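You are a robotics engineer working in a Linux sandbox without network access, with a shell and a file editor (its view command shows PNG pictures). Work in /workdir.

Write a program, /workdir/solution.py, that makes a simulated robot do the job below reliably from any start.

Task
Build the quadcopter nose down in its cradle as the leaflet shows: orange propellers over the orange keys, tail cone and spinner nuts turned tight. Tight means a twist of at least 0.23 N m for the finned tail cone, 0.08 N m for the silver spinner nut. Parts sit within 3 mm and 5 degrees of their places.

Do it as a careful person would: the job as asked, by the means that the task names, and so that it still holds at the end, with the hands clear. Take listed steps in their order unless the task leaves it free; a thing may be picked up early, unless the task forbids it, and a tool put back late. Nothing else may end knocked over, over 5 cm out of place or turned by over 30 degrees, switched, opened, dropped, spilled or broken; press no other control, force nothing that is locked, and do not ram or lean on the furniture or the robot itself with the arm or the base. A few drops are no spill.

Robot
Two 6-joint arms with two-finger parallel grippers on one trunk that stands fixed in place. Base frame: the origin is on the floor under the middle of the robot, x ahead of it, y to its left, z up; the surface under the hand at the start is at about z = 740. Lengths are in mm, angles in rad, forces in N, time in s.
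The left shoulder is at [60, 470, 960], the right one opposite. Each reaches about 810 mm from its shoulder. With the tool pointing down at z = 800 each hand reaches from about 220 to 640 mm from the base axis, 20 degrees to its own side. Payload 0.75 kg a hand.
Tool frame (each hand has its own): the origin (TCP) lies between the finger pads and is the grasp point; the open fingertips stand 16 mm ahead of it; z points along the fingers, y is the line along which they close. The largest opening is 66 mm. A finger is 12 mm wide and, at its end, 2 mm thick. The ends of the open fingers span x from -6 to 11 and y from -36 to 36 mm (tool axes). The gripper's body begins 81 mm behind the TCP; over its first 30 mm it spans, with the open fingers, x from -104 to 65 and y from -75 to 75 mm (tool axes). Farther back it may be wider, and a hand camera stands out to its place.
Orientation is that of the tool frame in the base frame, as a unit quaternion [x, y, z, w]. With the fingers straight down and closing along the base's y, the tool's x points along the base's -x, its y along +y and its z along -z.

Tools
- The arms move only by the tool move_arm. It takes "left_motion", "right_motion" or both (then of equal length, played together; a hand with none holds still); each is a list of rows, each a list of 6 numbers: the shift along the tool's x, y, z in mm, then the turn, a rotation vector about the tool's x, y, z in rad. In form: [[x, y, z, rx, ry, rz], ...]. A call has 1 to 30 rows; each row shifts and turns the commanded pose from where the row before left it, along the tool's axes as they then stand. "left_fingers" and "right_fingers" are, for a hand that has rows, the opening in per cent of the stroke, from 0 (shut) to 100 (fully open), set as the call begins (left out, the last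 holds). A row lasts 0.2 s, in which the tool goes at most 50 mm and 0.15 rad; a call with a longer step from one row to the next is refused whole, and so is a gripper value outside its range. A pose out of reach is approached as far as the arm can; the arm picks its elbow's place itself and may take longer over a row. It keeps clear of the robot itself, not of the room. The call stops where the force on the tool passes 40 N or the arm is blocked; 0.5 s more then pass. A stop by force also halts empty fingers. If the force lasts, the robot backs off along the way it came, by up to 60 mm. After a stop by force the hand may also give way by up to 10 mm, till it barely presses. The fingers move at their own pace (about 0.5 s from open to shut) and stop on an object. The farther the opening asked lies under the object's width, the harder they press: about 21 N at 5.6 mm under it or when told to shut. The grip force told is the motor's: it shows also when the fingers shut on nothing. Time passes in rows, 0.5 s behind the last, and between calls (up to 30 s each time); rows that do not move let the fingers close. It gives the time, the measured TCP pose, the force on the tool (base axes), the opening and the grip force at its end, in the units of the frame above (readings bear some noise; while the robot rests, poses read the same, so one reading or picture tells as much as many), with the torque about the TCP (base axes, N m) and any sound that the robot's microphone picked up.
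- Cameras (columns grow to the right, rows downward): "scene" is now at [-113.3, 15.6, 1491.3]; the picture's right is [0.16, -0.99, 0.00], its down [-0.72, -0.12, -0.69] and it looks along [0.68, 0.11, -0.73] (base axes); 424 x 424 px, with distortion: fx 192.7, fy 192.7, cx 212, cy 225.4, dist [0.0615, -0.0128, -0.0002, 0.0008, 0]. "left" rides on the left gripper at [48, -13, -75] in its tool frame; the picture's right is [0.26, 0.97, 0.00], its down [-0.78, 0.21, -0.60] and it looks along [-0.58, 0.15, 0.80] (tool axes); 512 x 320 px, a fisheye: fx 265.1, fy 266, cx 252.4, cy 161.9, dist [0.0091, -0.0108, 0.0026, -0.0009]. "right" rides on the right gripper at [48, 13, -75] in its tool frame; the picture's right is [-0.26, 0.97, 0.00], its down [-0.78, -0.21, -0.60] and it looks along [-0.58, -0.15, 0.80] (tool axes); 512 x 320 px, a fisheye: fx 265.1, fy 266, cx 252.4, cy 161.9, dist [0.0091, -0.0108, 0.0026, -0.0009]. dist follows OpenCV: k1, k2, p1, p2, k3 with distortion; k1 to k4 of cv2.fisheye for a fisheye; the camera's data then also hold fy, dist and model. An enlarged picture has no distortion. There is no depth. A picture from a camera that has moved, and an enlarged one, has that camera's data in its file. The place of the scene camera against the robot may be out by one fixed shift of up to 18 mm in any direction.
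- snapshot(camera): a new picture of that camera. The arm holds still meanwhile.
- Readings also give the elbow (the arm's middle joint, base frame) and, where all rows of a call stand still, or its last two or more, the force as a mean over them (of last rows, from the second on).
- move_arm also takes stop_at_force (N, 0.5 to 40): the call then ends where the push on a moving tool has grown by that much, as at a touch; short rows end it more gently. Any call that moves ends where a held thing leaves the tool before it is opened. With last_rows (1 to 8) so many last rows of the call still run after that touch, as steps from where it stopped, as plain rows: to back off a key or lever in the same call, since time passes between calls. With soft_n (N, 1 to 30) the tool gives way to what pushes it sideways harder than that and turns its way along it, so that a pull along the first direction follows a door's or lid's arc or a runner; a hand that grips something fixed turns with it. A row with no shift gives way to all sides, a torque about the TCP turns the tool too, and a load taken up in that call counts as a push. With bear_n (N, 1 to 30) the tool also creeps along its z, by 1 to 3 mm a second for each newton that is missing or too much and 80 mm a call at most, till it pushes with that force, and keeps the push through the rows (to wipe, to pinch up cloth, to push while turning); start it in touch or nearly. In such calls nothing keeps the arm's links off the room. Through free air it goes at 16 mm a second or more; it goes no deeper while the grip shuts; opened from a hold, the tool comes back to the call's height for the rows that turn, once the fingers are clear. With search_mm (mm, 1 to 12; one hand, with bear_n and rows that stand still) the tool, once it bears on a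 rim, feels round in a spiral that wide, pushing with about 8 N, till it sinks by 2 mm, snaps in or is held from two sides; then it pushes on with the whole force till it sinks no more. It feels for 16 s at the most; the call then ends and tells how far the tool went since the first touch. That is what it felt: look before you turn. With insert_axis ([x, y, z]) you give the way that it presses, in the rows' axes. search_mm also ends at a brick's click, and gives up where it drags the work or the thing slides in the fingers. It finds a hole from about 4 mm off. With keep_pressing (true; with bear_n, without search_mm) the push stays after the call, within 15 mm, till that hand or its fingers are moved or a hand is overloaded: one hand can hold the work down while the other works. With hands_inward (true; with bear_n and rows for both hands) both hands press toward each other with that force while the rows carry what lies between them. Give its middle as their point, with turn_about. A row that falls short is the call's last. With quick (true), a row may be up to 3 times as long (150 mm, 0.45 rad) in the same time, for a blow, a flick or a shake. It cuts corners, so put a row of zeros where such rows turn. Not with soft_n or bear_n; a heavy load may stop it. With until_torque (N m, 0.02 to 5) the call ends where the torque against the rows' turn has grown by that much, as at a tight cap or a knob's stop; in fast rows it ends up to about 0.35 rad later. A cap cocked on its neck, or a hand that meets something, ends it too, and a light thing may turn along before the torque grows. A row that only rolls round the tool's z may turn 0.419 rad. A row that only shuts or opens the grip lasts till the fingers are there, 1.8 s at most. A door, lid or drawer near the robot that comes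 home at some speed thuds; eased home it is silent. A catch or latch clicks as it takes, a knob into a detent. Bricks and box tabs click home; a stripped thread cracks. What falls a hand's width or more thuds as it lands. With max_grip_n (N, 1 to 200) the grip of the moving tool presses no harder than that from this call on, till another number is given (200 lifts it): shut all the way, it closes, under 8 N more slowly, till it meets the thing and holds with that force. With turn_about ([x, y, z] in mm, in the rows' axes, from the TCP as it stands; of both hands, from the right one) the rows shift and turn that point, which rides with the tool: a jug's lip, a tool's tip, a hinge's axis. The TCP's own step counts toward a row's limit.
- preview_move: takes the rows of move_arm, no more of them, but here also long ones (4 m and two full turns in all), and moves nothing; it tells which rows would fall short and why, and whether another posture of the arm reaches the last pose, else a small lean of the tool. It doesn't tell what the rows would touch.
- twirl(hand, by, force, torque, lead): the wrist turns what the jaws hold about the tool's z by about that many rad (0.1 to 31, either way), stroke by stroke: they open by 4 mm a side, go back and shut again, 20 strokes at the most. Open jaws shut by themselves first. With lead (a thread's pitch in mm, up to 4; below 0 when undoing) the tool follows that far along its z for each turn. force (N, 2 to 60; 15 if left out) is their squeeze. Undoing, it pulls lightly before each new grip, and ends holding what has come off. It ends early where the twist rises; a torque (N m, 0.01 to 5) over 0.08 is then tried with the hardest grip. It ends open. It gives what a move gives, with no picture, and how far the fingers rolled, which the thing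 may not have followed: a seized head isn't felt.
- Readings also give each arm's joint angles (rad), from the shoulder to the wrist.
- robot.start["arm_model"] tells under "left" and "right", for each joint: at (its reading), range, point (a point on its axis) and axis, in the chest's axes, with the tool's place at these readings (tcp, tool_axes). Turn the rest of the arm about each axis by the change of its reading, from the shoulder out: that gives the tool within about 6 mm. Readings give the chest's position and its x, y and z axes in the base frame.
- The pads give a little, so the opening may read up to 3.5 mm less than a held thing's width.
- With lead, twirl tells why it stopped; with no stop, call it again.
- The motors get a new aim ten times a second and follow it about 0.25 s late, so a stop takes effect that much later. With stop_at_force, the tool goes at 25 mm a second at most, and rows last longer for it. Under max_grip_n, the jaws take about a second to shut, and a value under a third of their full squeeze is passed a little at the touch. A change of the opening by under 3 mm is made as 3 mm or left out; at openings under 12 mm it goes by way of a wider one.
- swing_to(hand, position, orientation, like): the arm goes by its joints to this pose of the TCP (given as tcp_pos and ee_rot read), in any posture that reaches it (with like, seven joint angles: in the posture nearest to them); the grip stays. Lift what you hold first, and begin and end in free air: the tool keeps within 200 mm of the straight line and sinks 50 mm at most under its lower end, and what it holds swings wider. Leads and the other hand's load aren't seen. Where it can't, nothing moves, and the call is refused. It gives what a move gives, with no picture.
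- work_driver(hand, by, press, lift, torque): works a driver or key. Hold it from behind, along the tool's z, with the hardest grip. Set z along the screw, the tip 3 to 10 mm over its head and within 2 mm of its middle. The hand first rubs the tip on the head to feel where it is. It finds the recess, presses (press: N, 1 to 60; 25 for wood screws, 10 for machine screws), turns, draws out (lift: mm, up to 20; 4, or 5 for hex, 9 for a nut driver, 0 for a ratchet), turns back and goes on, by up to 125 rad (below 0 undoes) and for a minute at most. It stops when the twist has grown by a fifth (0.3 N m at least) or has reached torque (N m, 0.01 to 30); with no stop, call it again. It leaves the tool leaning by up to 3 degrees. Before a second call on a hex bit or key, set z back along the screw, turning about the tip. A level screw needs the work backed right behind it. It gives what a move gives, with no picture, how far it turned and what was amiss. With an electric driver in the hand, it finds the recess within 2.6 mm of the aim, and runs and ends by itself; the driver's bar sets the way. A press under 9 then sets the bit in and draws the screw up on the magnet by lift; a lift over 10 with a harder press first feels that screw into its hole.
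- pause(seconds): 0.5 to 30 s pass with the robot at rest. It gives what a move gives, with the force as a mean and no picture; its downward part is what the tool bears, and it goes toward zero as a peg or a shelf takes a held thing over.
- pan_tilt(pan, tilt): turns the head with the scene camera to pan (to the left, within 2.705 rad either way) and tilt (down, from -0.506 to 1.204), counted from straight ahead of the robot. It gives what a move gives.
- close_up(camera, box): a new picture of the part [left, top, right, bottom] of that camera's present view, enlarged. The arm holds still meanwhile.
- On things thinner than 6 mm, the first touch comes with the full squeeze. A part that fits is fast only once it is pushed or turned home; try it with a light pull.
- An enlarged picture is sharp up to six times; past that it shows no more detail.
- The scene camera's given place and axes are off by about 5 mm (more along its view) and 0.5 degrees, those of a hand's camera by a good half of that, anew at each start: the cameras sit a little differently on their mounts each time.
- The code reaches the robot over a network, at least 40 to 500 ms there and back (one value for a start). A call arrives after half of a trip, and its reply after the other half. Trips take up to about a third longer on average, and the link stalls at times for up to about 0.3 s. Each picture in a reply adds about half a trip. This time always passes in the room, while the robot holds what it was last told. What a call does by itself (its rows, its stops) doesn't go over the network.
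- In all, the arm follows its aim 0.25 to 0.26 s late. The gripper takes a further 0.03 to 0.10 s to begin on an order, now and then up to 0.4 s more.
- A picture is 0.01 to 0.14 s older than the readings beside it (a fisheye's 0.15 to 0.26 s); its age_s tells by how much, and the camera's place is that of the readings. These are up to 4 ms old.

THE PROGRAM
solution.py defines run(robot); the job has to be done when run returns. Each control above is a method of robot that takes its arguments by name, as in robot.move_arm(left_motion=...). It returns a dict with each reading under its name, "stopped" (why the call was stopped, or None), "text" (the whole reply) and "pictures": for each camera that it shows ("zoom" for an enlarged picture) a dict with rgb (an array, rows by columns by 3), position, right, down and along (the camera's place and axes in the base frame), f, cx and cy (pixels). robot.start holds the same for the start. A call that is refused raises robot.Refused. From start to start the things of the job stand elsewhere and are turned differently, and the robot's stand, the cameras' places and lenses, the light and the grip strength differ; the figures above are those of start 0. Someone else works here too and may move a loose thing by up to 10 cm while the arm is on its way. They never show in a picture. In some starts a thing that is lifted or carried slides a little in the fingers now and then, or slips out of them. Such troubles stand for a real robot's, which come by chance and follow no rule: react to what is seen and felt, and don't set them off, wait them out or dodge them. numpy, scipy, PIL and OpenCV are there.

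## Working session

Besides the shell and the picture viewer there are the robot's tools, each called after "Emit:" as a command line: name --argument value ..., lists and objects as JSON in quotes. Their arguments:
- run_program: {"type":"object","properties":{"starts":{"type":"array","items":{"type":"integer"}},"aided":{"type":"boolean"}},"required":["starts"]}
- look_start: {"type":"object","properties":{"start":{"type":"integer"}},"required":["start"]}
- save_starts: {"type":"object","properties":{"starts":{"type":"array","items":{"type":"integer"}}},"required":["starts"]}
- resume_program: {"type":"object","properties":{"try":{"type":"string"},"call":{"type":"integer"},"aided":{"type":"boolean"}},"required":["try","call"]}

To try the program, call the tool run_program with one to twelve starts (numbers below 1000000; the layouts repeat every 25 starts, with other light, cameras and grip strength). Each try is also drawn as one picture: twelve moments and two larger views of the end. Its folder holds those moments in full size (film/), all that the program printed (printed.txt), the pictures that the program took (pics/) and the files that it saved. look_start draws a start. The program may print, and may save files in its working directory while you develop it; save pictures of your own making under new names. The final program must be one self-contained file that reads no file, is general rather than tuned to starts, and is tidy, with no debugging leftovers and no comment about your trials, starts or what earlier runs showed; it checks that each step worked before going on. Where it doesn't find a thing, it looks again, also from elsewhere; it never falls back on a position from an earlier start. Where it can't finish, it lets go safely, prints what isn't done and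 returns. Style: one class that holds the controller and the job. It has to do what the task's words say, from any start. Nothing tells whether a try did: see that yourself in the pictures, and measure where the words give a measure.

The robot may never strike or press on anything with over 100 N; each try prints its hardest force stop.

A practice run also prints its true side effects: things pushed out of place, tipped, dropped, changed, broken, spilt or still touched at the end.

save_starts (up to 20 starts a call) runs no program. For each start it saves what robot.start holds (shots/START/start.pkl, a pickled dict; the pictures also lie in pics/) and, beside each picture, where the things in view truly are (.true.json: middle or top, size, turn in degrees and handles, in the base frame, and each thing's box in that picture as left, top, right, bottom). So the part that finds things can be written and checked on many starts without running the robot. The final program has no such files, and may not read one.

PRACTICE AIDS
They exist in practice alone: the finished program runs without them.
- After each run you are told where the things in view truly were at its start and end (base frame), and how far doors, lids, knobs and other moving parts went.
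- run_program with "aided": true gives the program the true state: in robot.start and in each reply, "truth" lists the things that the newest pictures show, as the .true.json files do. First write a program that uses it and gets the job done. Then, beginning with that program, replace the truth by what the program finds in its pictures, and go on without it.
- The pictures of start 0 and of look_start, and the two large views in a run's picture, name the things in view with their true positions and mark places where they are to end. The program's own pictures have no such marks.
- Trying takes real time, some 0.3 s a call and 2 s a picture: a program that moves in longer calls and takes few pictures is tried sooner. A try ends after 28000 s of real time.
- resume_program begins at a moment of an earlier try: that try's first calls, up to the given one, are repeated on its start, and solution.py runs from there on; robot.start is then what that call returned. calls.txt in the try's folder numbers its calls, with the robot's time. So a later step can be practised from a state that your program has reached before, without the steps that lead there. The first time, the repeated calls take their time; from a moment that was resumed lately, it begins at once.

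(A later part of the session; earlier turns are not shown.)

View /workdir/v/a.png

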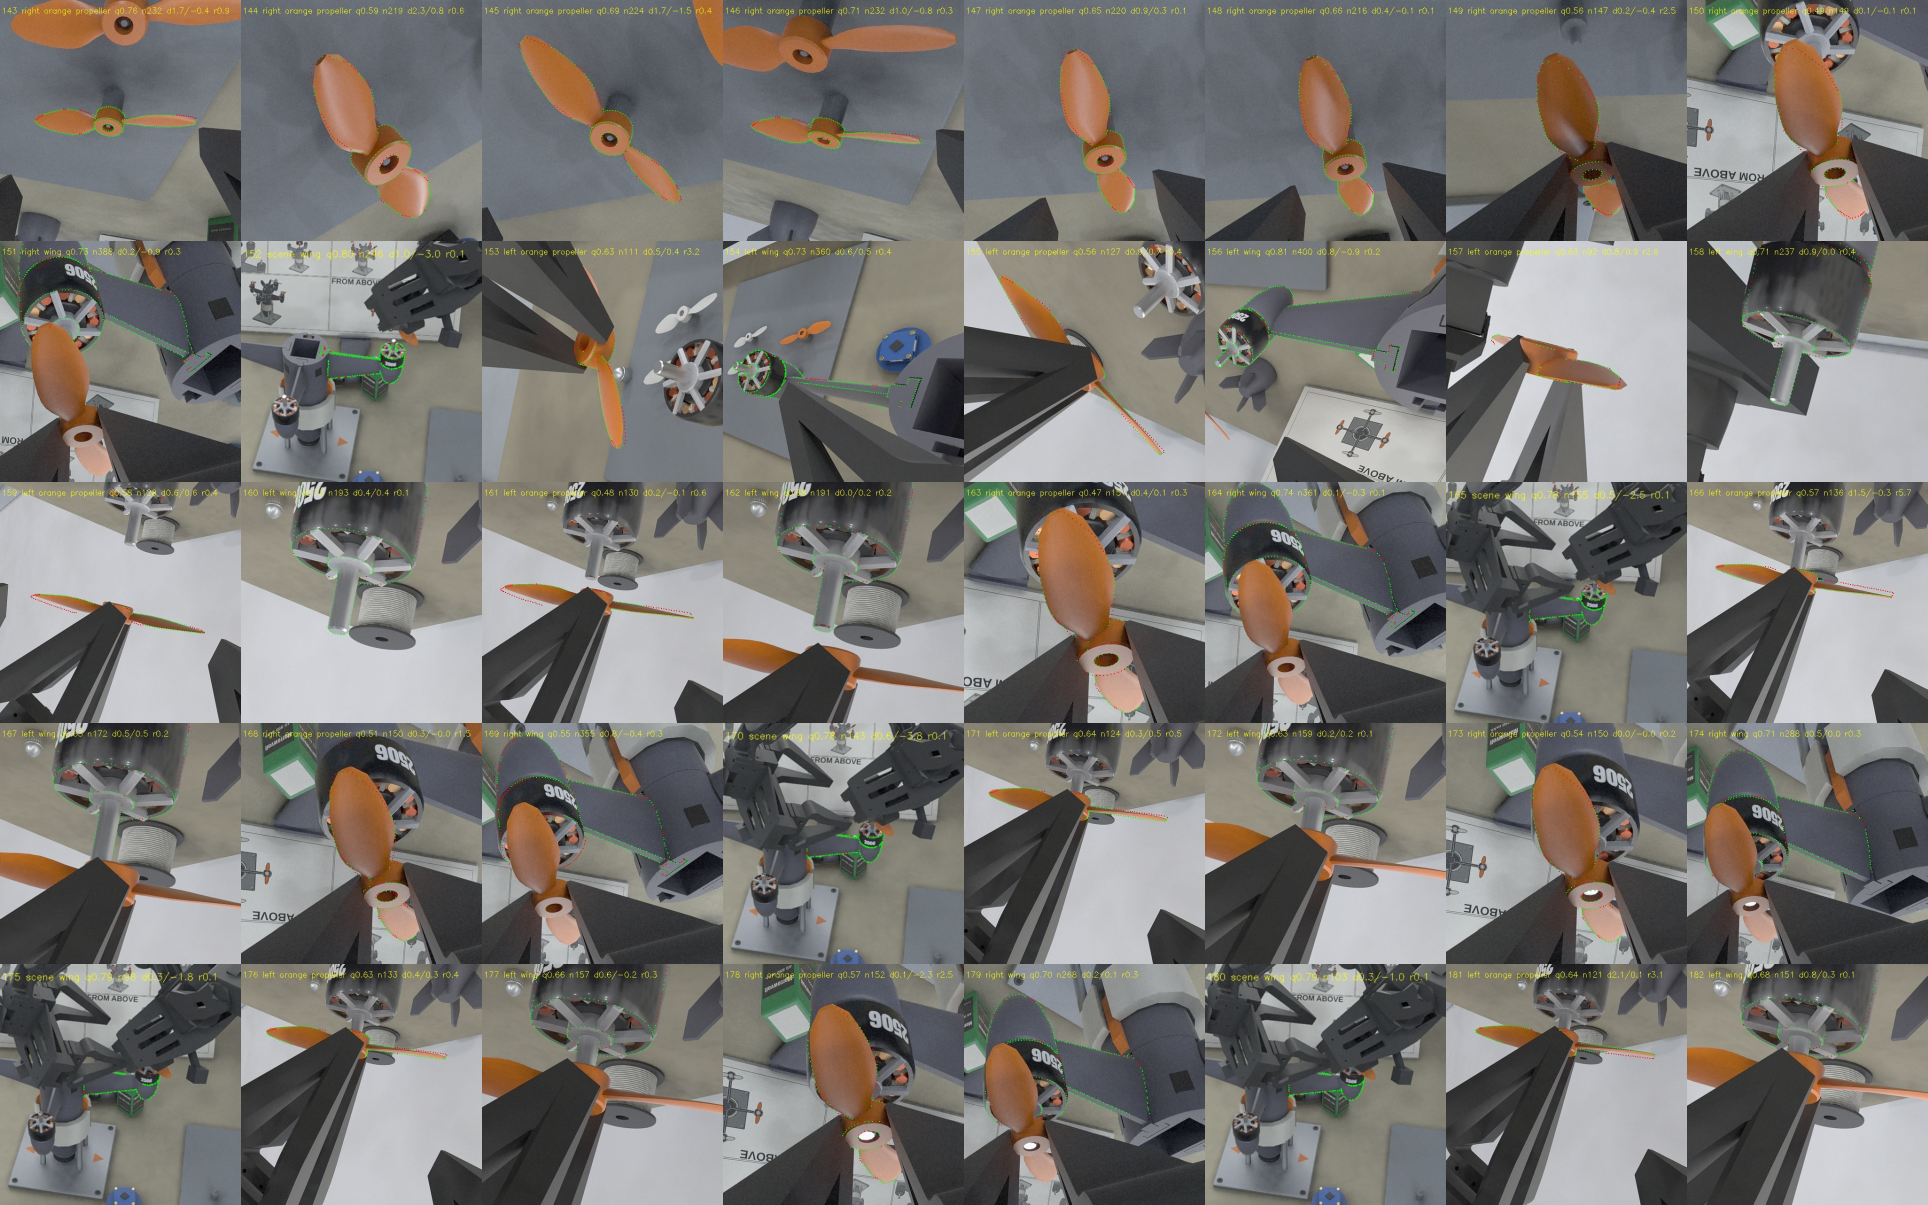

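```bash
cd /workdir; ls; ls src dev runs; wc -l src/*
```

```text
dev
pics
runs
shots
solution.py
src
start0
v
dev:
__pycache__
bot.py
built.py
cal1.pkl
cal1.py
cal12.pkl
cal2.py
cal3.py
core.py
fits
fits.py
harness.py
kin.py
models.py
mont.py
params.json
shapefit.py
show.py
t1.py
t10.py
t11.py
t2.py
t3.py
t4.py
t5.py
t6.py
t7.py
t8.py
t9.py

runs:
002_start0
003_start0
004_start0
005_start0
006_start3
006_start4
006_start5
007_start0
008_start0
009_start0
010_start0
011_start0
012_start0
013_start0
014_start0
015_start0
016_start0
017_start0
018_start0
019_start0

src:
_head.py
a_geometry.py
b_shapes.py
c_parts.py
c_zkinds.py
d_vision.py
e_estimate.py
f_see.py
g_move.py
h_plan.py
i_handle.py
j_build.py
   12 src/_head.py
  163 src/a_geometry.py
  190 src/b_shapes.py
  137 src/c_parts.py
   55 src/c_zkinds.py
  214 src/d_vision.py
  136 src/e_estimate.py
  149 src/f_see.py
  175 src/g_move.py
   82 src/h_plan.py
   79 src/i_handle.py
   41 src/j_build.py
 1433 total
```

```bash
cd /workdir; cat src/_head.py src/a_geometry.py src/b_shapes.py
```

```text
import functools
import itertools
from types import SimpleNamespace

import cv2
import numpy as np
from scipy.sparse.csgraph import dijkstra
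from scipy.spatial import ConvexHull
from scipy.spatial.distance import cdist
from scipy.spatial.transform import Rotation

COLOURS = (None, "dark", "black", "cream", "steel", "orange", "white", "green", "blue", "gold", "tray")
# ---------------------------------------------------------------- poses

X, Y, Z = np.eye(3)


def about(axis, angle):
    """The rotation matrix, or matrices, about the axis numbered 0, 1 or 2."""
    R = np.zeros(np.shape(angle) + (3, 3))
    i, j = (axis + 1) % 3, (axis + 2) % 3
    R[..., axis, axis] = 1
    R[..., i, i] = R[..., j, j] = np.cos(angle)
    R[..., j, i] = np.sin(angle)
    R[..., i, j] = -R[..., j, i]
    return R


rx, ry, rz = (functools.partial(about, axis) for axis in range(3))


def pose(R=np.eye(3), p=(0, 0, 0)):
    T = np.zeros(np.broadcast_shapes(np.shape(R)[:-2], np.shape(p)[:-1]) + (4, 4))
    T[..., :3, :3], T[..., :3, 3], T[..., 3, 3] = R, p, 1
    return T


def shift(x, y, z):
    return pose(p=(x, y, z))


def inv(T):
    R = T[..., :3, :3].swapaxes(-1, -2)
    return pose(R, -(R @ T[..., :3, 3:])[..., 0])


def apply(T, points):
    points = np.asarray(points, float)
    return points @ T[..., :3, :3].swapaxes(-1, -2) + (T[..., :3, 3] if points.ndim == 1 else T[..., None, :3, 3])


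def unit(v):
    v = np.asarray(v, float)
    return v / np.maximum(np.linalg.norm(v, axis=-1, keepdims=True), 1e-12)


def wrap(a, period=2 * np.pi):
    return (a + period / 2) % period - period / 2


def skew(v):
    return np.array([[0, -v[2], v[1]], [v[2], 0, -v[0]], [-v[1], v[0], 0]])


def rexp(v):
    return cv2.Rodrigues(np.array(v, float))[0]


def rlog(R):
    v = np.array([R[2, 1] - R[1, 2], R[0, 2] - R[2, 0], R[1, 0] - R[0, 1]]) / 2
    s, c = np.sqrt(v @ v), (np.trace(R) - 1) / 2
    if c < -0.99:
        return Rotation.from_matrix(R).as_rotvec()
    return v * (np.arctan2(s, c) / s) if s > 1e-9 else v


def step(v):
    """The pose of a shift v[:3] and a rotation vector v[3:]."""
    return pose(rexp(v[3:]), v[:3])


def gap(A, B):
    """The step that leads from pose A to pose B, in A's axes."""
    D = inv(A) @ B
    return np.r_[D[:3, 3], rlog(D[:3, :3])]


def stride(v):
    """The length of a step in mm, or what its turn counts for in a row."""
    return max(np.linalg.norm(v[:3]), 330 * np.linalg.norm(v[3:]))


def adjoint(T):
    """Takes a small step in T's axes to the same step in the axes that T is given in."""
    R = T[:3, :3]
    A = np.zeros((6, 6))
    A[:3, :3] = A[3:, 3:] = R
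    A[:3, 3:] = skew(T[:3, 3]) @ R
    return A


def aim(p, z, x_hint):
    """The pose at p with its z along z and its x as near to x_hint as may be."""
    z = unit(z)
    x = unit(np.asarray(x_hint, float) - z * np.dot(x_hint, z))
    return pose(np.c_[x, skew(z) @ x, z], p)


def spread(mm, degrees):
    """The covariance of a pose from its standard deviations (one or three of each)."""
    return np.diag(np.r_[np.broadcast_to(mm, 3), np.radians(np.broadcast_to(degrees, 3))] ** 2)


# ---------------------------------------------------------------- the arms

HANDS = ("left", "right")
SIDE = {"left": -1, "right": 1}
OTHER = {"left": "right", "right": "left"}
UPPER_ARM, FOREARM, WRIST_TO_TCP = np.array([60.0, 0, 300]), 300.0, 199.75
LOWEST = np.array([-1.3, -1.2, 0.42, -2.9, 0.2, -2.93])     # joint limits, with the wrist always bent one way
HIGHEST = np.array([2.0, 1.19, 2.95, 2.9, 2.1, 2.93])
STROKE = 66.0


def shoulder(hand):
    return np.array([60.0, -470.0 * SIDE[hand], 960.0])


def chain(hand, q):
    """The tool's pose, and a point on each joint's axis with its direction, for joint angles (..., 6)."""
    q, s = np.moveaxis(np.asarray(q, float), -1, 0), SIDE[hand]
    R1 = rz(s * q[0])
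    R3 = R1 @ ry(q[1] + q[2] - np.pi / 2)
    R4 = R3 @ rx(s * q[3])
    R6 = R4 @ ry(q[4]) @ rx(s * q[5])
    elbow = shoulder(hand) + R1 @ ry(q[1]) @ UPPER_ARM
    wrist = elbow + R3[..., 0] * FOREARM
    base = shoulder(hand) + 0 * elbow
    return (pose(R6 @ ry(np.pi / 2), wrist + R6[..., 0] * WRIST_TO_TCP),
            np.stack([base, base, elbow, wrist, wrist, wrist], -2),
            np.stack([s * R1[..., 2], R1[..., 1], R1[..., 1], s * R3[..., 0], R4[..., 1], s * R6[..., 0]], -2))


def forward(hand, q):
    return chain(hand, q)[0]


def jacobian(hand, q, point):
    """How a point that rides with the tool shifts, and how the tool turns, with each joint (base axes)."""
    _, points, axes = chain(hand, q)
    return np.r_[np.cross(axes, point - points).T, axes.T]


def inverse(hand, T):
    """The joint angles for tool poses (..., 4, 4). Out of reach, the elbow's angle is below its limit."""
    s, upper = SIDE[hand], np.linalg.norm(UPPER_ARM)
    w = T[..., :3, 3] - T[..., :3, 2] * WRIST_TO_TCP - shoulder(hand)
    d = np.linalg.norm(w, axis=-1)
    pan, rise = np.arctan2(w[..., 1], w[..., 0]), np.arcsin(w[..., 2] / d)
    lean = np.arctan2(UPPER_ARM[2], UPPER_ARM[0]) - rise \
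        - np.arccos(np.clip((upper ** 2 + d ** 2 - FOREARM ** 2) / (2 * upper * d), -1, 1))
    dip = np.arccos(np.clip((FOREARM ** 2 + d ** 2 - upper ** 2) / (2 * FOREARM * d), -1, 1)) - rise
    M = (rz(pan) @ ry(dip)).swapaxes(-1, -2) @ T[..., :3, :3] @ ry(-np.pi / 2)
    return np.stack([s * pan, lean, dip + np.pi / 2 - lean, s * np.arctan2(M[..., 1, 0], -M[..., 2, 0]),
                     np.arccos(np.clip(M[..., 0, 0], -1, 1)), s * np.arctan2(M[..., 0, 1], M[..., 0, 2])], -1)


def weight_torques(hand, q):
    """The torque of the arm's own weight on each joint, in N m."""
    T, points, axes = chain(hand, q)
    base, elbow, wrist = points[..., 1, :], points[..., 2, :], points[..., 3, :]
    masses = ((0.8, 0.35 * base + 0.65 * elbow, 1), (0.75, 0.45 * elbow + 0.55 * wrist, 2),
              (0.85, apply(T, (-8, 0, -123)), 5))
    return sum((np.cross(p[..., None, :] - points, -Z) * axes).sum(-1) * kg * 9.81e-3 * (np.arange(6) <= last)
               for kg, p, last in masses)
# ---------------------------------------------------------------- shapes, made of convex solids and drawn lines

def box(x, y, z):
    """The corners of a box; each side is (from, to), or a half width."""
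    sides = [(-s, s) if np.isscalar(s) else s for s in (x, y, z)]
    return np.array(list(itertools.product(*sides)), float)


def circle(r, z, n=32, phase=0.0):
    a = phase + np.arange(n) * 2 * np.pi / n
    return np.c_[r * np.cos(a), r * np.sin(a), np.full(n, float(z))]


def lathe(profile, n=32, at=(0, 0, 0)):
    return np.vstack([circle(r, z, n) for r, z in profile]) + at


def turned(points, angle):
    return np.asarray(points, float) @ rz(angle).T


def mirrored(points, *axes):
    """The points with their mirror images in the axes of these numbers."""
    points = np.asarray(points, float)
    for axis in axes:
        points = np.vstack([points, points * (1 - 2 * np.eye(3)[axis])])
    return points


def solid(points, colour, crease=35, drawn=True):
    """The convex hull of the points. Edges that bend by over `crease` degrees show from any side."""
    return SimpleNamespace(points=np.asarray(points, float), colour=colour, crease=crease, drawn=drawn)


def outline(points, normal, colour=None, closed=True):
    """A line on a surface that faces `normal`. If closed, it runs anticlockwise round a patch of that colour."""
    return SimpleNamespace(points=np.asarray(points, float), normal=np.asarray(normal, float), colour=colour,
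                           closed=closed)


def patch(corner, side, other_side, colour):
    """The outline of a parallelogram that faces along side x other_side."""
    a, b = np.asarray(side, float), np.asarray(other_side, float)
    return outline(np.array([0 * a, a, a + b, b]) + corner, unit(np.cross(a, b)), colour)


def round_about(items, count):
    """Solids or lines, repeated evenly round the z axis."""
    return [SimpleNamespace(**{key: turned(value, 2 * np.pi * k / count) if key in ("points", "normal") else value
                               for key, value in vars(item).items()}) for k in range(count) for item in items]


def make_shape(solids, lines=(), pitch=1.0):
    """Samples the edges of the solids and the lines every `pitch` mm."""
    hulls, edges, count = [], [], 0
    for k, s in enumerate(solids):
        hull = ConvexHull(s.points)
        planes = hull.equations[np.unique(hull.equations.round(4) + 0.0, axis=0, return_index=True)[1]]
        middle = (s.points.min(0) + s.points.max(0)) / 2
        hulls.append(SimpleNamespace(normals=planes[:, :3], offsets=planes[:, 3], middle=middle, points=s.points,
                                     faces=hull.simplices, colour=s.colour, low=s.points.min(0), high=s.points.max(0),
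                                     radius=np.linalg.norm(s.points - middle, axis=1).max()))
        for f, c in itertools.product(range(len(hull.simplices) * s.drawn), range(3)):
            g = hull.neighbors[f, c]
            n1, n2 = hull.equations[f, :3], hull.equations[g, :3]
            if f < g and n1 @ n2 < 1 - 1e-6:
                i, j = hull.simplices[f, c - 1], hull.simplices[f, c - 2]
                edges.append((count + i, count + j, k, n1 @ n2 < np.cos(np.radians(s.crease)),
                              COLOURS.index(s.colour), *n1, *n2))
        count += len(s.points)
    for line in lines:
        n = len(line.points)
        for i in range(n if line.closed else n - 1):
            edges.append((count + i, count + (i + 1) % n, -1, True, COLOURS.index(line.colour),
                          *line.normal, *line.normal))
        count += n
    corners = np.vstack([s.points for s in (*solids, *lines)])
    edges = np.array(edges, float).reshape(-1, 11)
    ends = edges[:, :2].astype(int)
    length = np.linalg.norm(corners[ends[:, 1]] - corners[ends[:, 0]], axis=1)
    n = np.maximum(1, np.round(length / pitch)).astype(int)
    e = np.repeat(np.arange(len(n)), n)
    share = (np.arange(len(e)) - (np.cumsum(n) - n)[e] + 0.5) / n[e]
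    a, b = corners[ends[e, 0]], corners[ends[e, 1]]
    points = a + (b - a) * share[:, None]
    keep = np.ones(len(e), bool)
    for k, hull in enumerate(hulls):
        near = np.flatnonzero((np.linalg.norm(points - hull.middle, axis=1) < hull.radius + 0.1)
                              & (edges[e, 2] != k) & (edges[e, 2] >= 0))
        keep[near[(points[near] @ hull.normals.T + hull.offsets).max(1) < 0.02]] = False
    e = e[keep]
    middle = (corners.min(0) + corners.max(0)) / 2
    return SimpleNamespace(hulls=hulls, corners=corners, middle=middle,
                           radius=np.linalg.norm(corners - middle, axis=1).max(),
                           points=points[keep], tangents=unit(b - a)[keep], lengths=(length / n)[e],
                           ends=ends[e], share=share[keep], flat=edges[e, 2] < 0, sharp=edges[e, 3] > 0,
                           colours=edges[e, 4].astype(int), n1=edges[e, 5:8], n2=edges[e, 8:11])


def hidden(points, eye, shape, margin):
    """Which of the points the shape, grown by `margin`, hides from the eye (all in the shape's axes)."""
    out = np.zeros(len(points), bool)
    rays = eye - points
    length2 = (rays ** 2).sum(1)

    def passing(middle, radius):
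        t = np.clip(((middle - points) * rays).sum(1) / length2, 0, 1)
        return ((points + rays * t[:, None] - middle) ** 2).sum(1) < (radius + abs(margin)) ** 2

    if not passing(shape.middle, shape.radius).any():
        return out
    for hull in shape.hulls:
        i = np.flatnonzero(passing(hull.middle, hull.radius) & ~out)
        if len(i):
            a = points[i] @ hull.normals.T + hull.offsets - margin
            slope = rays[i] @ hull.normals.T
            t = -a / np.where(np.abs(slope) < 1e-9, 1e-9, slope)
            enter = np.where(slope <= -1e-9, t, 0).max(1).clip(0)
            out[i] = enter < np.where(slope > -1e-9, t, 1).min(1).clip(max=1)
    return out


def landmarks(shape):
    """About 150 points spread over the shape's edges."""
    if not hasattr(shape, "landmarks"):
        points = shape.points[np.unique(np.floor(shape.points * 9 / shape.radius) @ (1, 1e2, 1e4), return_index=True)[1]]
        shape.landmarks = points[np.random.default_rng(0).permutation(len(points))[:150]]
    return shape.landmarks


CELL = 12.0


def skin(shape):
    """Points all over the shape's solids, in clusters (clusters, members, 3) that begin with their middlemost."""
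    if not hasattr(shape, "skin"):
        pitch, points = 2.5 if shape.radius < 190 else 6.0, [hull.points for hull in shape.hulls]
        for corners in itertools.chain(*(hull.points[hull.faces] for hull in shape.hulls)):
            a, b, c = np.roll(corners, -np.linalg.norm(np.roll(corners, 1, 0) - np.roll(corners, 2, 0), axis=1).argmin(), 0)
            s, t = (np.linspace(0, 1, 2 + int(np.linalg.norm(v) / pitch * 1.5)) for v in (b - a, c - b))
            points.append((a + s[:, None, None] * (b - a + t[:, None] * (c - b))).reshape(-1, 3))
        points = np.vstack(points)
        points = points[np.unique(np.floor(points / pitch) @ (1, 1e3, 1e6), return_index=True)[1]]
        points = points[distances(shape, points, 0.1) > -0.5]
        cells = np.unique(np.floor(points / CELL) @ (1, 1e3, 1e6), return_inverse=True)[1]
        clusters = np.split(points[np.argsort(cells)], np.cumsum(np.bincount(cells))[:-1])
        shape.skin = np.array([np.vstack([c[np.linalg.norm(c - c.mean(0), axis=1).argmin()],
                                          c[np.linspace(0, len(c) - 1, 29).round().astype(int)]]) for c in clusters],
                              np.float32)
    return shape.skin


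def distances(shape, points, reach):
    """A lower bound of how far the points lie outside the shape (below 0: inside), up to `reach`."""
    out = np.full(len(points), float(reach))
    x, y, z = np.ascontiguousarray(points.T)
    for hull in shape.hulls:
        low, high = hull.low - reach, hull.high + reach
        i = np.flatnonzero((x > low[0]) & (x < high[0]) & (y > low[1]) & (y < high[1]) & (z > low[2]) & (z < high[2]))
        for part in np.array_split(i, 1 + len(i) // 4000) if len(i) else ():
            p = points[part]
            to_box = np.linalg.norm(np.maximum(hull.low - p, p - hull.high).clip(0), axis=1)
            d = (hull.normals @ p.T + hull.offsets[:, None]).max(0)
            out[part] = np.minimum(out[part], np.where(d > 0, np.maximum(d, to_box), d))
    return out


def gather(bodies):
    """The skins of all the (shape, pose)."""
    return np.concatenate([apply(T.astype(np.float32), skin(shape).reshape(-1, 3)).reshape(skin(shape).shape)
                           for shape, T in bodies]).astype(np.float32)


def room(shape, poses, obstacles, enough):
    """How far the shape stays from the obstacles' skins at each of the poses, up to `enough`."""
    out = np.full(len(poses), float(enough))
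    back, middles = inv(poses).astype(np.float32), apply(poses, shape.middle)
    reach = shape.radius + enough + CELL
    around = np.flatnonzero(((obstacles[:, 0] > middles.min(0, initial=1e4) - reach)
                             & (obstacles[:, 0] < middles.max(0, initial=-1e4) + reach)).all(1))
    for first in range(0, len(poses) if len(around) else 0, 128):
        i, c = np.nonzero(cdist(middles[first:first + 128], obstacles[around, 0]) < reach)
        i, c = i + first, around[c]
        d = distances(shape, np.einsum("nij,nj->ni", back[i, :3, :3], obstacles[c, 0]) + back[i, :3, 3], enough + CELL)
        np.minimum.at(out, i, d)
        near = (d < out[i] + 0.75 * CELL) & (out[i] > 0)
        i, c = i[near], c[near]
        points = obstacles[c] @ back[i, :3, :3].swapaxes(1, 2) + back[i, None, :3, 3]
        np.minimum.at(out, i, distances(shape, points.reshape(-1, 3), enough).reshape(points.shape[:2]).min(1))
    return out
```

```bash
cd /workdir; cat src/c_parts.py src/c_zkinds.py
```

```text
# ---------------------------------------------------------------- what things look like, z up as they stand in the craft

TABLE = 740.0


def cradle_model(plate=64.61, thick=7.52, top=110.06, bottom=69.81, outer=37.11, inner=28.69, mouth=30.62,
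                 throat=107.24, post_x=25.72, post_y=21.6, post=4.2, pad=15.93, pad_top=11.4, mark_in=41.79,
                 mark_out=56.17, mark=8.24, screw_at=57.1, screw=4.23):
    """The slots for the keys lie along x."""
    angles = np.linspace(0.111, np.pi - 0.111, 9)
    section = [(inner, 0, bottom), (outer, 0, bottom), (outer, 0, top), (mouth, 0, top), (inner, 0, throat)]
    ring = [solid(np.vstack([turned(section, a), turned(section, b)]), "cream") for a, b in zip(angles, angles[1:])]
    posts = [solid(lathe([(post, thick), (post, bottom)], 16, (post_x, s * post_y, 0)), "steel") for s in (1, -1)]
    solids = [solid(box(plate, plate, (0, thick)), "steel"), solid(lathe([(pad, thick), (pad, pad_top)]), "black")]
    marks = [outline([(mark_in, -mark, thick), (mark_out, 0, thick), (mark_in, mark, thick)], Z, "orange")]
    screws = [outline(circle(screw, thick + 0.3, 16) + (screw_at, screw_at, 0), Z, "black")]
    return solids + round_about(ring + posts, 2), round_about(marks, 2) + round_about(screws, 4)


def fuselage_model(r0=28.01, r1=28.08, r2=27.65, r3=25.93, r4=22.37, r5=17.33, r6=6.4, key=33.13, key_thick=3.07,
                   key_top=-50.16, key_high=-62.02, key_low=-99.14, key_foot=-101.76, slot=3.37, slot_foot=-49.92,
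                   bay=15.53, head=6.84, head_in=18.25, head_out=22.91, window=4.62, window_top=-11.57,
                   window_foot=-24.42, lens=6.51):
    """From the middle of the tail's face; the keys lie along x."""
    profile = [(r0, 0), (r1, -112), (r2, -126), (r3, -140), (r4, -153), (r5, -164), (r6, -172)]
    fin = [(26, key_thick, key_top), (key, key_thick, key_high), (key, key_thick, key_low), (26, key_thick, key_foot)]
    wall = np.sqrt(r0 ** 2 - slot ** 2)
    tee = [(wall, slot), (head_out, slot), (head_out, head), (head_in, head)]
    lines = [patch((wall, -slot, slot_foot), 2 * slot * Y, -slot_foot * Z, "black"),
             outline([(x, y, 0) for x, y in tee] + [(x, -y, 0) for x, y in tee[::-1]], Z, "black", closed=False),
             patch(turned((r0, -window, window_foot), np.pi / 4), turned(2 * window * Y, np.pi / 4),
                   (window_top - window_foot) * Z, "black")]
    return ([solid(lathe(profile, 48), "dark")] + round_about([solid(mirrored(fin, 1), "orange")], 2),
            round_about(lines, 4) + [patch((-bay, -bay, 0), 2 * bay * X, 2 * bay * Y, None),
                                     outline(circle(lens, -172, 16)[::-1], -Z)])


def wing_model(back=-86.6, head_out=-82.56, neck_out=-76.37, head=6.46, neck=3.04, foot=-50.41, bevel=4.7, inset=2.22,
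               neck_foot=-49.67, neck_inset=1.35, root_top=-1.78, root_thick=5.8, root_foot=-47.55, tip_top=-1.92,
               tip_thick=3.9, tip_foot=-23.83, edge=0.25, fat1=0.8, fat2=1.0, fat3=0.73, fat4=0.29, pod0=13.83,
               pod1=13.33, pod2=10.63, pod3=6.72, pod_top=-1.7, pod_tip=-37.77, can=14.42, can_foot=-0.24,
               can_top=15.47, boss=5.56, boss_top=17.33, shaft=2.51, shaft_top=32.02):
    """From the motor's axis at the height of the root's top; x points away from the fuselage."""
    tee = np.vstack([box((back, head_out), head, (foot + bevel, 0)),
                     box((back + inset / 2, head_out - inset / 2), head - inset, (foot, foot))])
    stem = np.vstack([box((head_out, neck_out), neck, (foot + bevel, 0)),
                      box((head_out, neck_out), neck - neck_inset, (neck_foot, neck_foot))])
    blade = [(x, thick * fat, top + chord * (bottom - top))
             for x, thick, top, bottom in ((neck_out, root_thick, root_top, root_foot), (-8, tip_thick, tip_top, tip_foot))
             for chord, fat in ((0, edge), (0.35, fat1), (0.68, fat2), (0.88, fat3), (0.975, fat4), (1, 0.1))]
    pod = [(pod0, pod_top), (pod1, pod_tip + 21), (pod2, pod_tip + 10), (pod3, pod_tip + 3), (2, pod_tip)]
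    return [solid(tee, "dark"), solid(stem, "dark"), solid(mirrored(blade, 1), "dark", 60), solid(lathe(pod), "dark", 45),
            solid(lathe([(can, can_foot), (can, can_top)]), "black"),
            solid(lathe([(boss, can_top), (boss, boss_top)], 16), "steel"),
            solid(lathe([(shaft, boss_top), (shaft, shaft_top - 0.6), (shaft - 0.6, shaft_top)], 16), "steel", 50)], []


def pack_model(side=15.18, top=61.32, bevel=2.3, label=11.16, print_side=12.63, print_foot=8.13, print_top=48.12):
    body = np.vstack([box(side, side - bevel, (bevel, top - bevel)), box(side - bevel, side, (bevel, top - bevel)),
                      box(side - bevel, side - bevel, (0, top))])
    sides = [patch((side, -print_side, print_foot), 2 * print_side * Y, (print_top - print_foot) * Z, "black")]
    return ([solid(body, "green", 60)],
            [patch((-label, -label, top), 2 * label * X, 2 * label * Y, "white")] + round_about(sides, 4))


def controller_model(plug=14.46, disc_foot=8.26, disc=23.07, disc_top=10.54, board=13.79, low_board=15.69,
                     board_foot=23.22, board_top=24.65, bolt_at=11.27, bolt=2.18, bolt_top=25.46, chip=6.37):
    bolts = [solid(lathe([(bolt, disc_top), (bolt, bolt_top)], 12, (bolt_at, bolt_at, 0)), "gold")]
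    return ([solid(box(plug, plug, (0, disc_foot)), "black"),
             solid(lathe([(disc, disc_foot), (disc, disc_top)], 48), "blue"),
             solid(box(board, board, (low_board, low_board + 1.2)), "blue"),
             solid(box(board - 2, board - 2, (low_board, board_foot)), None, drawn=False),
             solid(box(board, board, (board_foot, board_top)), "blue")] + round_about(bolts, 4),
            [outline(circle(chip, board_top + 1.0, 4), Z, "black")])


def cone_model(r0=27.75, r1=27.83, r2=25.78, r3=20.17, r4=11.03, top=54.99, fin=1.54, root_foot=27.65, root_top=49.62,
               span=43.65, tip_foot=50.06, tip_top=69.68, knee=33.1, knee_top=69.77):
    blade = [(23, fin, root_foot), (span, fin, tip_foot), (span, fin, tip_top), (knee, fin, knee_top), (12, fin, root_top)]
    return ([solid(lathe([(r0, 0), (r1, 12), (r2, 26), (r3, 42), (r4, top)], 48), "dark")]
            + round_about([solid(mirrored(blade, 1), "dark")], 4), [])


def propeller_model(colour, hand, hub=6.85, top=6.15, bore=2.81, level=2.97, tip=38.18, half0=1.84, half1=4.9,
                    half2=6.58, half3=4.99, half4=1.66, rise0=1.07, rise1=2.2, rise2=2.18, rise3=1.08, rise4=-0.12):
    edge = np.c_[(5.5, 12, 21, 31, tip), (half0, half1, half2, half3, half4), (rise0, rise1, rise2, rise3, rise4)]
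    blade = np.vstack([edge * (1, side * hand, side) + Z * (level + up) for side in (1, -1) for up in (-0.4, 0.4)])
    return ([solid(lathe([(hub, 0), (hub, top)], 24), colour)] + round_about([solid(blade, colour, 150)], 2),
            [outline(circle(bore, top, 16), Z)])


def nut_model(grip=8.03, grip_top=9.16, r1=7.58, r2=7.3, r3=5.39, r4=2.34, top=18.0):
    return [solid(lathe([(grip, 0), (grip, grip_top)]), "steel"),
            solid(lathe([(r1, grip_top), (r2, 11.5), (r3, 14.7), (r4, 17), (0.6, top)]), "steel", 50)], []


def tray_model(half_x=145.0, half_y=120.0, top=6.0):
    return [solid(box(half_x, half_y, (0, top)), "tray")], []


def finger_model():
    """The finger on the tool's +y side, with the gripper shut."""
    waist = box((-28, 32), (6.6, 25.5), (-52, -52))
    return [solid(np.vstack([box((-1.8, 8), (0, 2.1), (16, 16)), box((-18, 22), (5.1, 21), (-36, -36)), waist]), "black"),
            solid(np.vstack([waist, box((-24, 28), (9, 30), (-78, -78))]), "black", drawn=False)], []


def palm_model(side):
    """The gripper without its fingers: rail, body, camera with its strut, and the bracket on the other side."""
    lens = box(9, 9, (-19, -1)) @ (rz(side * 1.83) @ rx(side * -0.64)).T + (48, 13 * side, -75)
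    blocks = [box((-20, 24), 52, (-106, -76)), box((-24, 28), 76, (-110, -81)), box((-44, 24), 26, (-150, -106)),
              box(30, 36, (-215, -150)), lens, box((20, 52), (13 * side - 4, 13 * side + 4), (-96, -84)),
              np.vstack([box((-44, -44), 23, (-146, -112)), box((-106, -70), 23, (-142, -102))])]
    return [solid(block, "black", drawn=False) for block in blocks], []


def stand_model():
    """The robot's own deck, with the feet of its arms."""
    feet = [lathe([(105, 834), (75, 930)], 8, (*shoulder(hand)[:2], 0)) for hand in HANDS]
    return [solid(block, "black", drawn=False)
            for block in (box((20, 195), 620, (830, 835)), box((193, 195), 620, (TABLE, 835)), *feet)], []


def link_model(length, radius):
    return [solid(lathe([(radius, -radius), (radius, length)], 8), "black", drawn=False)], []


@functools.cache
def shape_of(model, *details):
    return make_shape(*model(*details))


@functools.cache
def fingers_shape(opening):
    fingers = finger_model()[0]
    return make_shape([solid((s.points + Y * opening / 2) * (1, side, 1), s.colour, drawn=s.drawn)
                       for s in fingers for side in (1, -1)])
# ---------------------------------------------------------------- how the parts are held and where they go

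PAD_X, FINGERTIP = 3.1, 16.0      # the middle of the fingertips in the tool's axes
SPARE = 12.0      # by how much the fingers open wider than the part
EVERY_WAY = np.arange(24) * np.pi / 12


def pinches(point, headings, width, depth, cost=0.0):
    """Grasps that close level, along each heading, on a point `depth` behind the fingertips, from all round."""
    turns = rz(np.asarray(headings, float) - np.pi / 2)[:, None] @ ry(EVERY_WAY)
    return [(T, width, cost, depth) for T in (pose(turns, point) @ shift(-PAD_X, 0, depth - FINGERTIP)).reshape(-1, 4, 4)]


def kind(model, turns=1, grasps=(), **more):
    """`turns` is the part's symmetry; the grasps are those of one sector."""
    return SimpleNamespace(model=model, turns=pose(rz(np.arange(turns) * 2 * np.pi / turns)), grasps=grasps, **more)


# weight: its centre; lead: the point that enters first; stroke: how far above its seat that is; drop: how far above it
# the part may be let go; spins: how many ways round it fits
KINDS = {
    "cradle": kind((cradle_model,), 2),
    "fuselage": kind((fuselage_model,), 2, [g for z in (-16, -32, -70, -108) for g in pinches((0, 0, z), EVERY_WAY[:12], 56, 12)],
                     weight=(0, 0, -80), lead=(0, 0, -101), stroke=28, drop=2, hover=85, spins=2),
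    "wing": kind((wing_model,), 1, pinches((0, 0, 7), EVERY_WAY, 28.8, 8, 1.2) + pinches((0, 0, -8), EVERY_WAY, 27.6, 8, 1.2)
                 + [g for x in (-62, -48, -34) for g in pinches((x, 0, -18), EVERY_WAY[6::12], 9, 3)],
                 weight=(-20, 0, -5), lead=(-84.5, 0, -50.2), stroke=50.2, drop=0, hover=20, spins=1),
    "pack": kind((pack_model,), 4, [g for z in (12, 31, 49) for g in pinches((0, 0, z), [0], 30.4, 5)],
                 weight=(0, 0, 30), lead=(0, 0, 0), stroke=70, drop=45, hover=20, spins=4),
    "controller": kind((controller_model,), 4, pinches((0, 0, 20), [0], 27.6, 4) + pinches((0, 0, 9.5), EVERY_WAY[:6], 46, 3, 1),
                       weight=(0, 0, 10), lead=(0, 0, 0), stroke=8.3, drop=0, hover=20, spins=4),
    "cone": kind((cone_model,), 4, pinches((0, 0, 14), EVERY_WAY[:6], 55.5, 7),
                 weight=(0, 0, 25), lead=(0, 0, 0), stroke=10, drop=0, hover=20, spins=24),
    **{colour + " propeller": kind((propeller_model, colour, hand), 2, pinches((0, 0, 3.4), [np.pi / 2], 13.7, 3)
                                   + pinches((0, 0, 6), [np.pi / 2], 13.7, 3, 1.5),
                                   weight=(0, 0, 3), lead=(0, 0, 0), stroke=14.3, drop=5, hover=20, spins=24)
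       for colour, hand in (("orange", 1), ("white", -1))},
    "nut": kind((nut_model,), 24, pinches((0, 0, 6), [0], 16, 3) + pinches((0, 0, 8), [0], 16, 3, 0.5),
                weight=(0, 0, 7), lead=(0, 0, 0), stroke=8.2, drop=4, hover=20, spins=24),
    "tray": kind((tray_model,), 2)}


@functools.cache
def grasps_of(name):
    """All grasps of a part that leave it room between the fingers, as arrays (turns, grasps of a sector)."""
    part = KINDS[name]
    poses, widths, costs, depths = map(np.array, zip(*part.grasps))
    body, fits = gather([(shape_of(*part.model), np.eye(4))]), np.ones(len(poses), bool)
    for width in np.unique(widths):
        i = widths == width
        fits[i] = ((room(fingers_shape(round(width + 3)), poses[i], body, 1) > 0.4)
                   & (np.minimum(*(room(shape_of(palm_model, side), poses[i], body, 5) for side in (1, -1))) > 4))
        for back in (0, 12, 24, 40):
            fits[i] &= room(fingers_shape(round(min(width + SPARE, STROKE))), poses[i] @ shift(0, 0, -back), body, 3) > 2
    return SimpleNamespace(poses=part.turns[:, None] @ poses[fits], widths=widths[fits], costs=costs[fits], depths=depths[fits])
```

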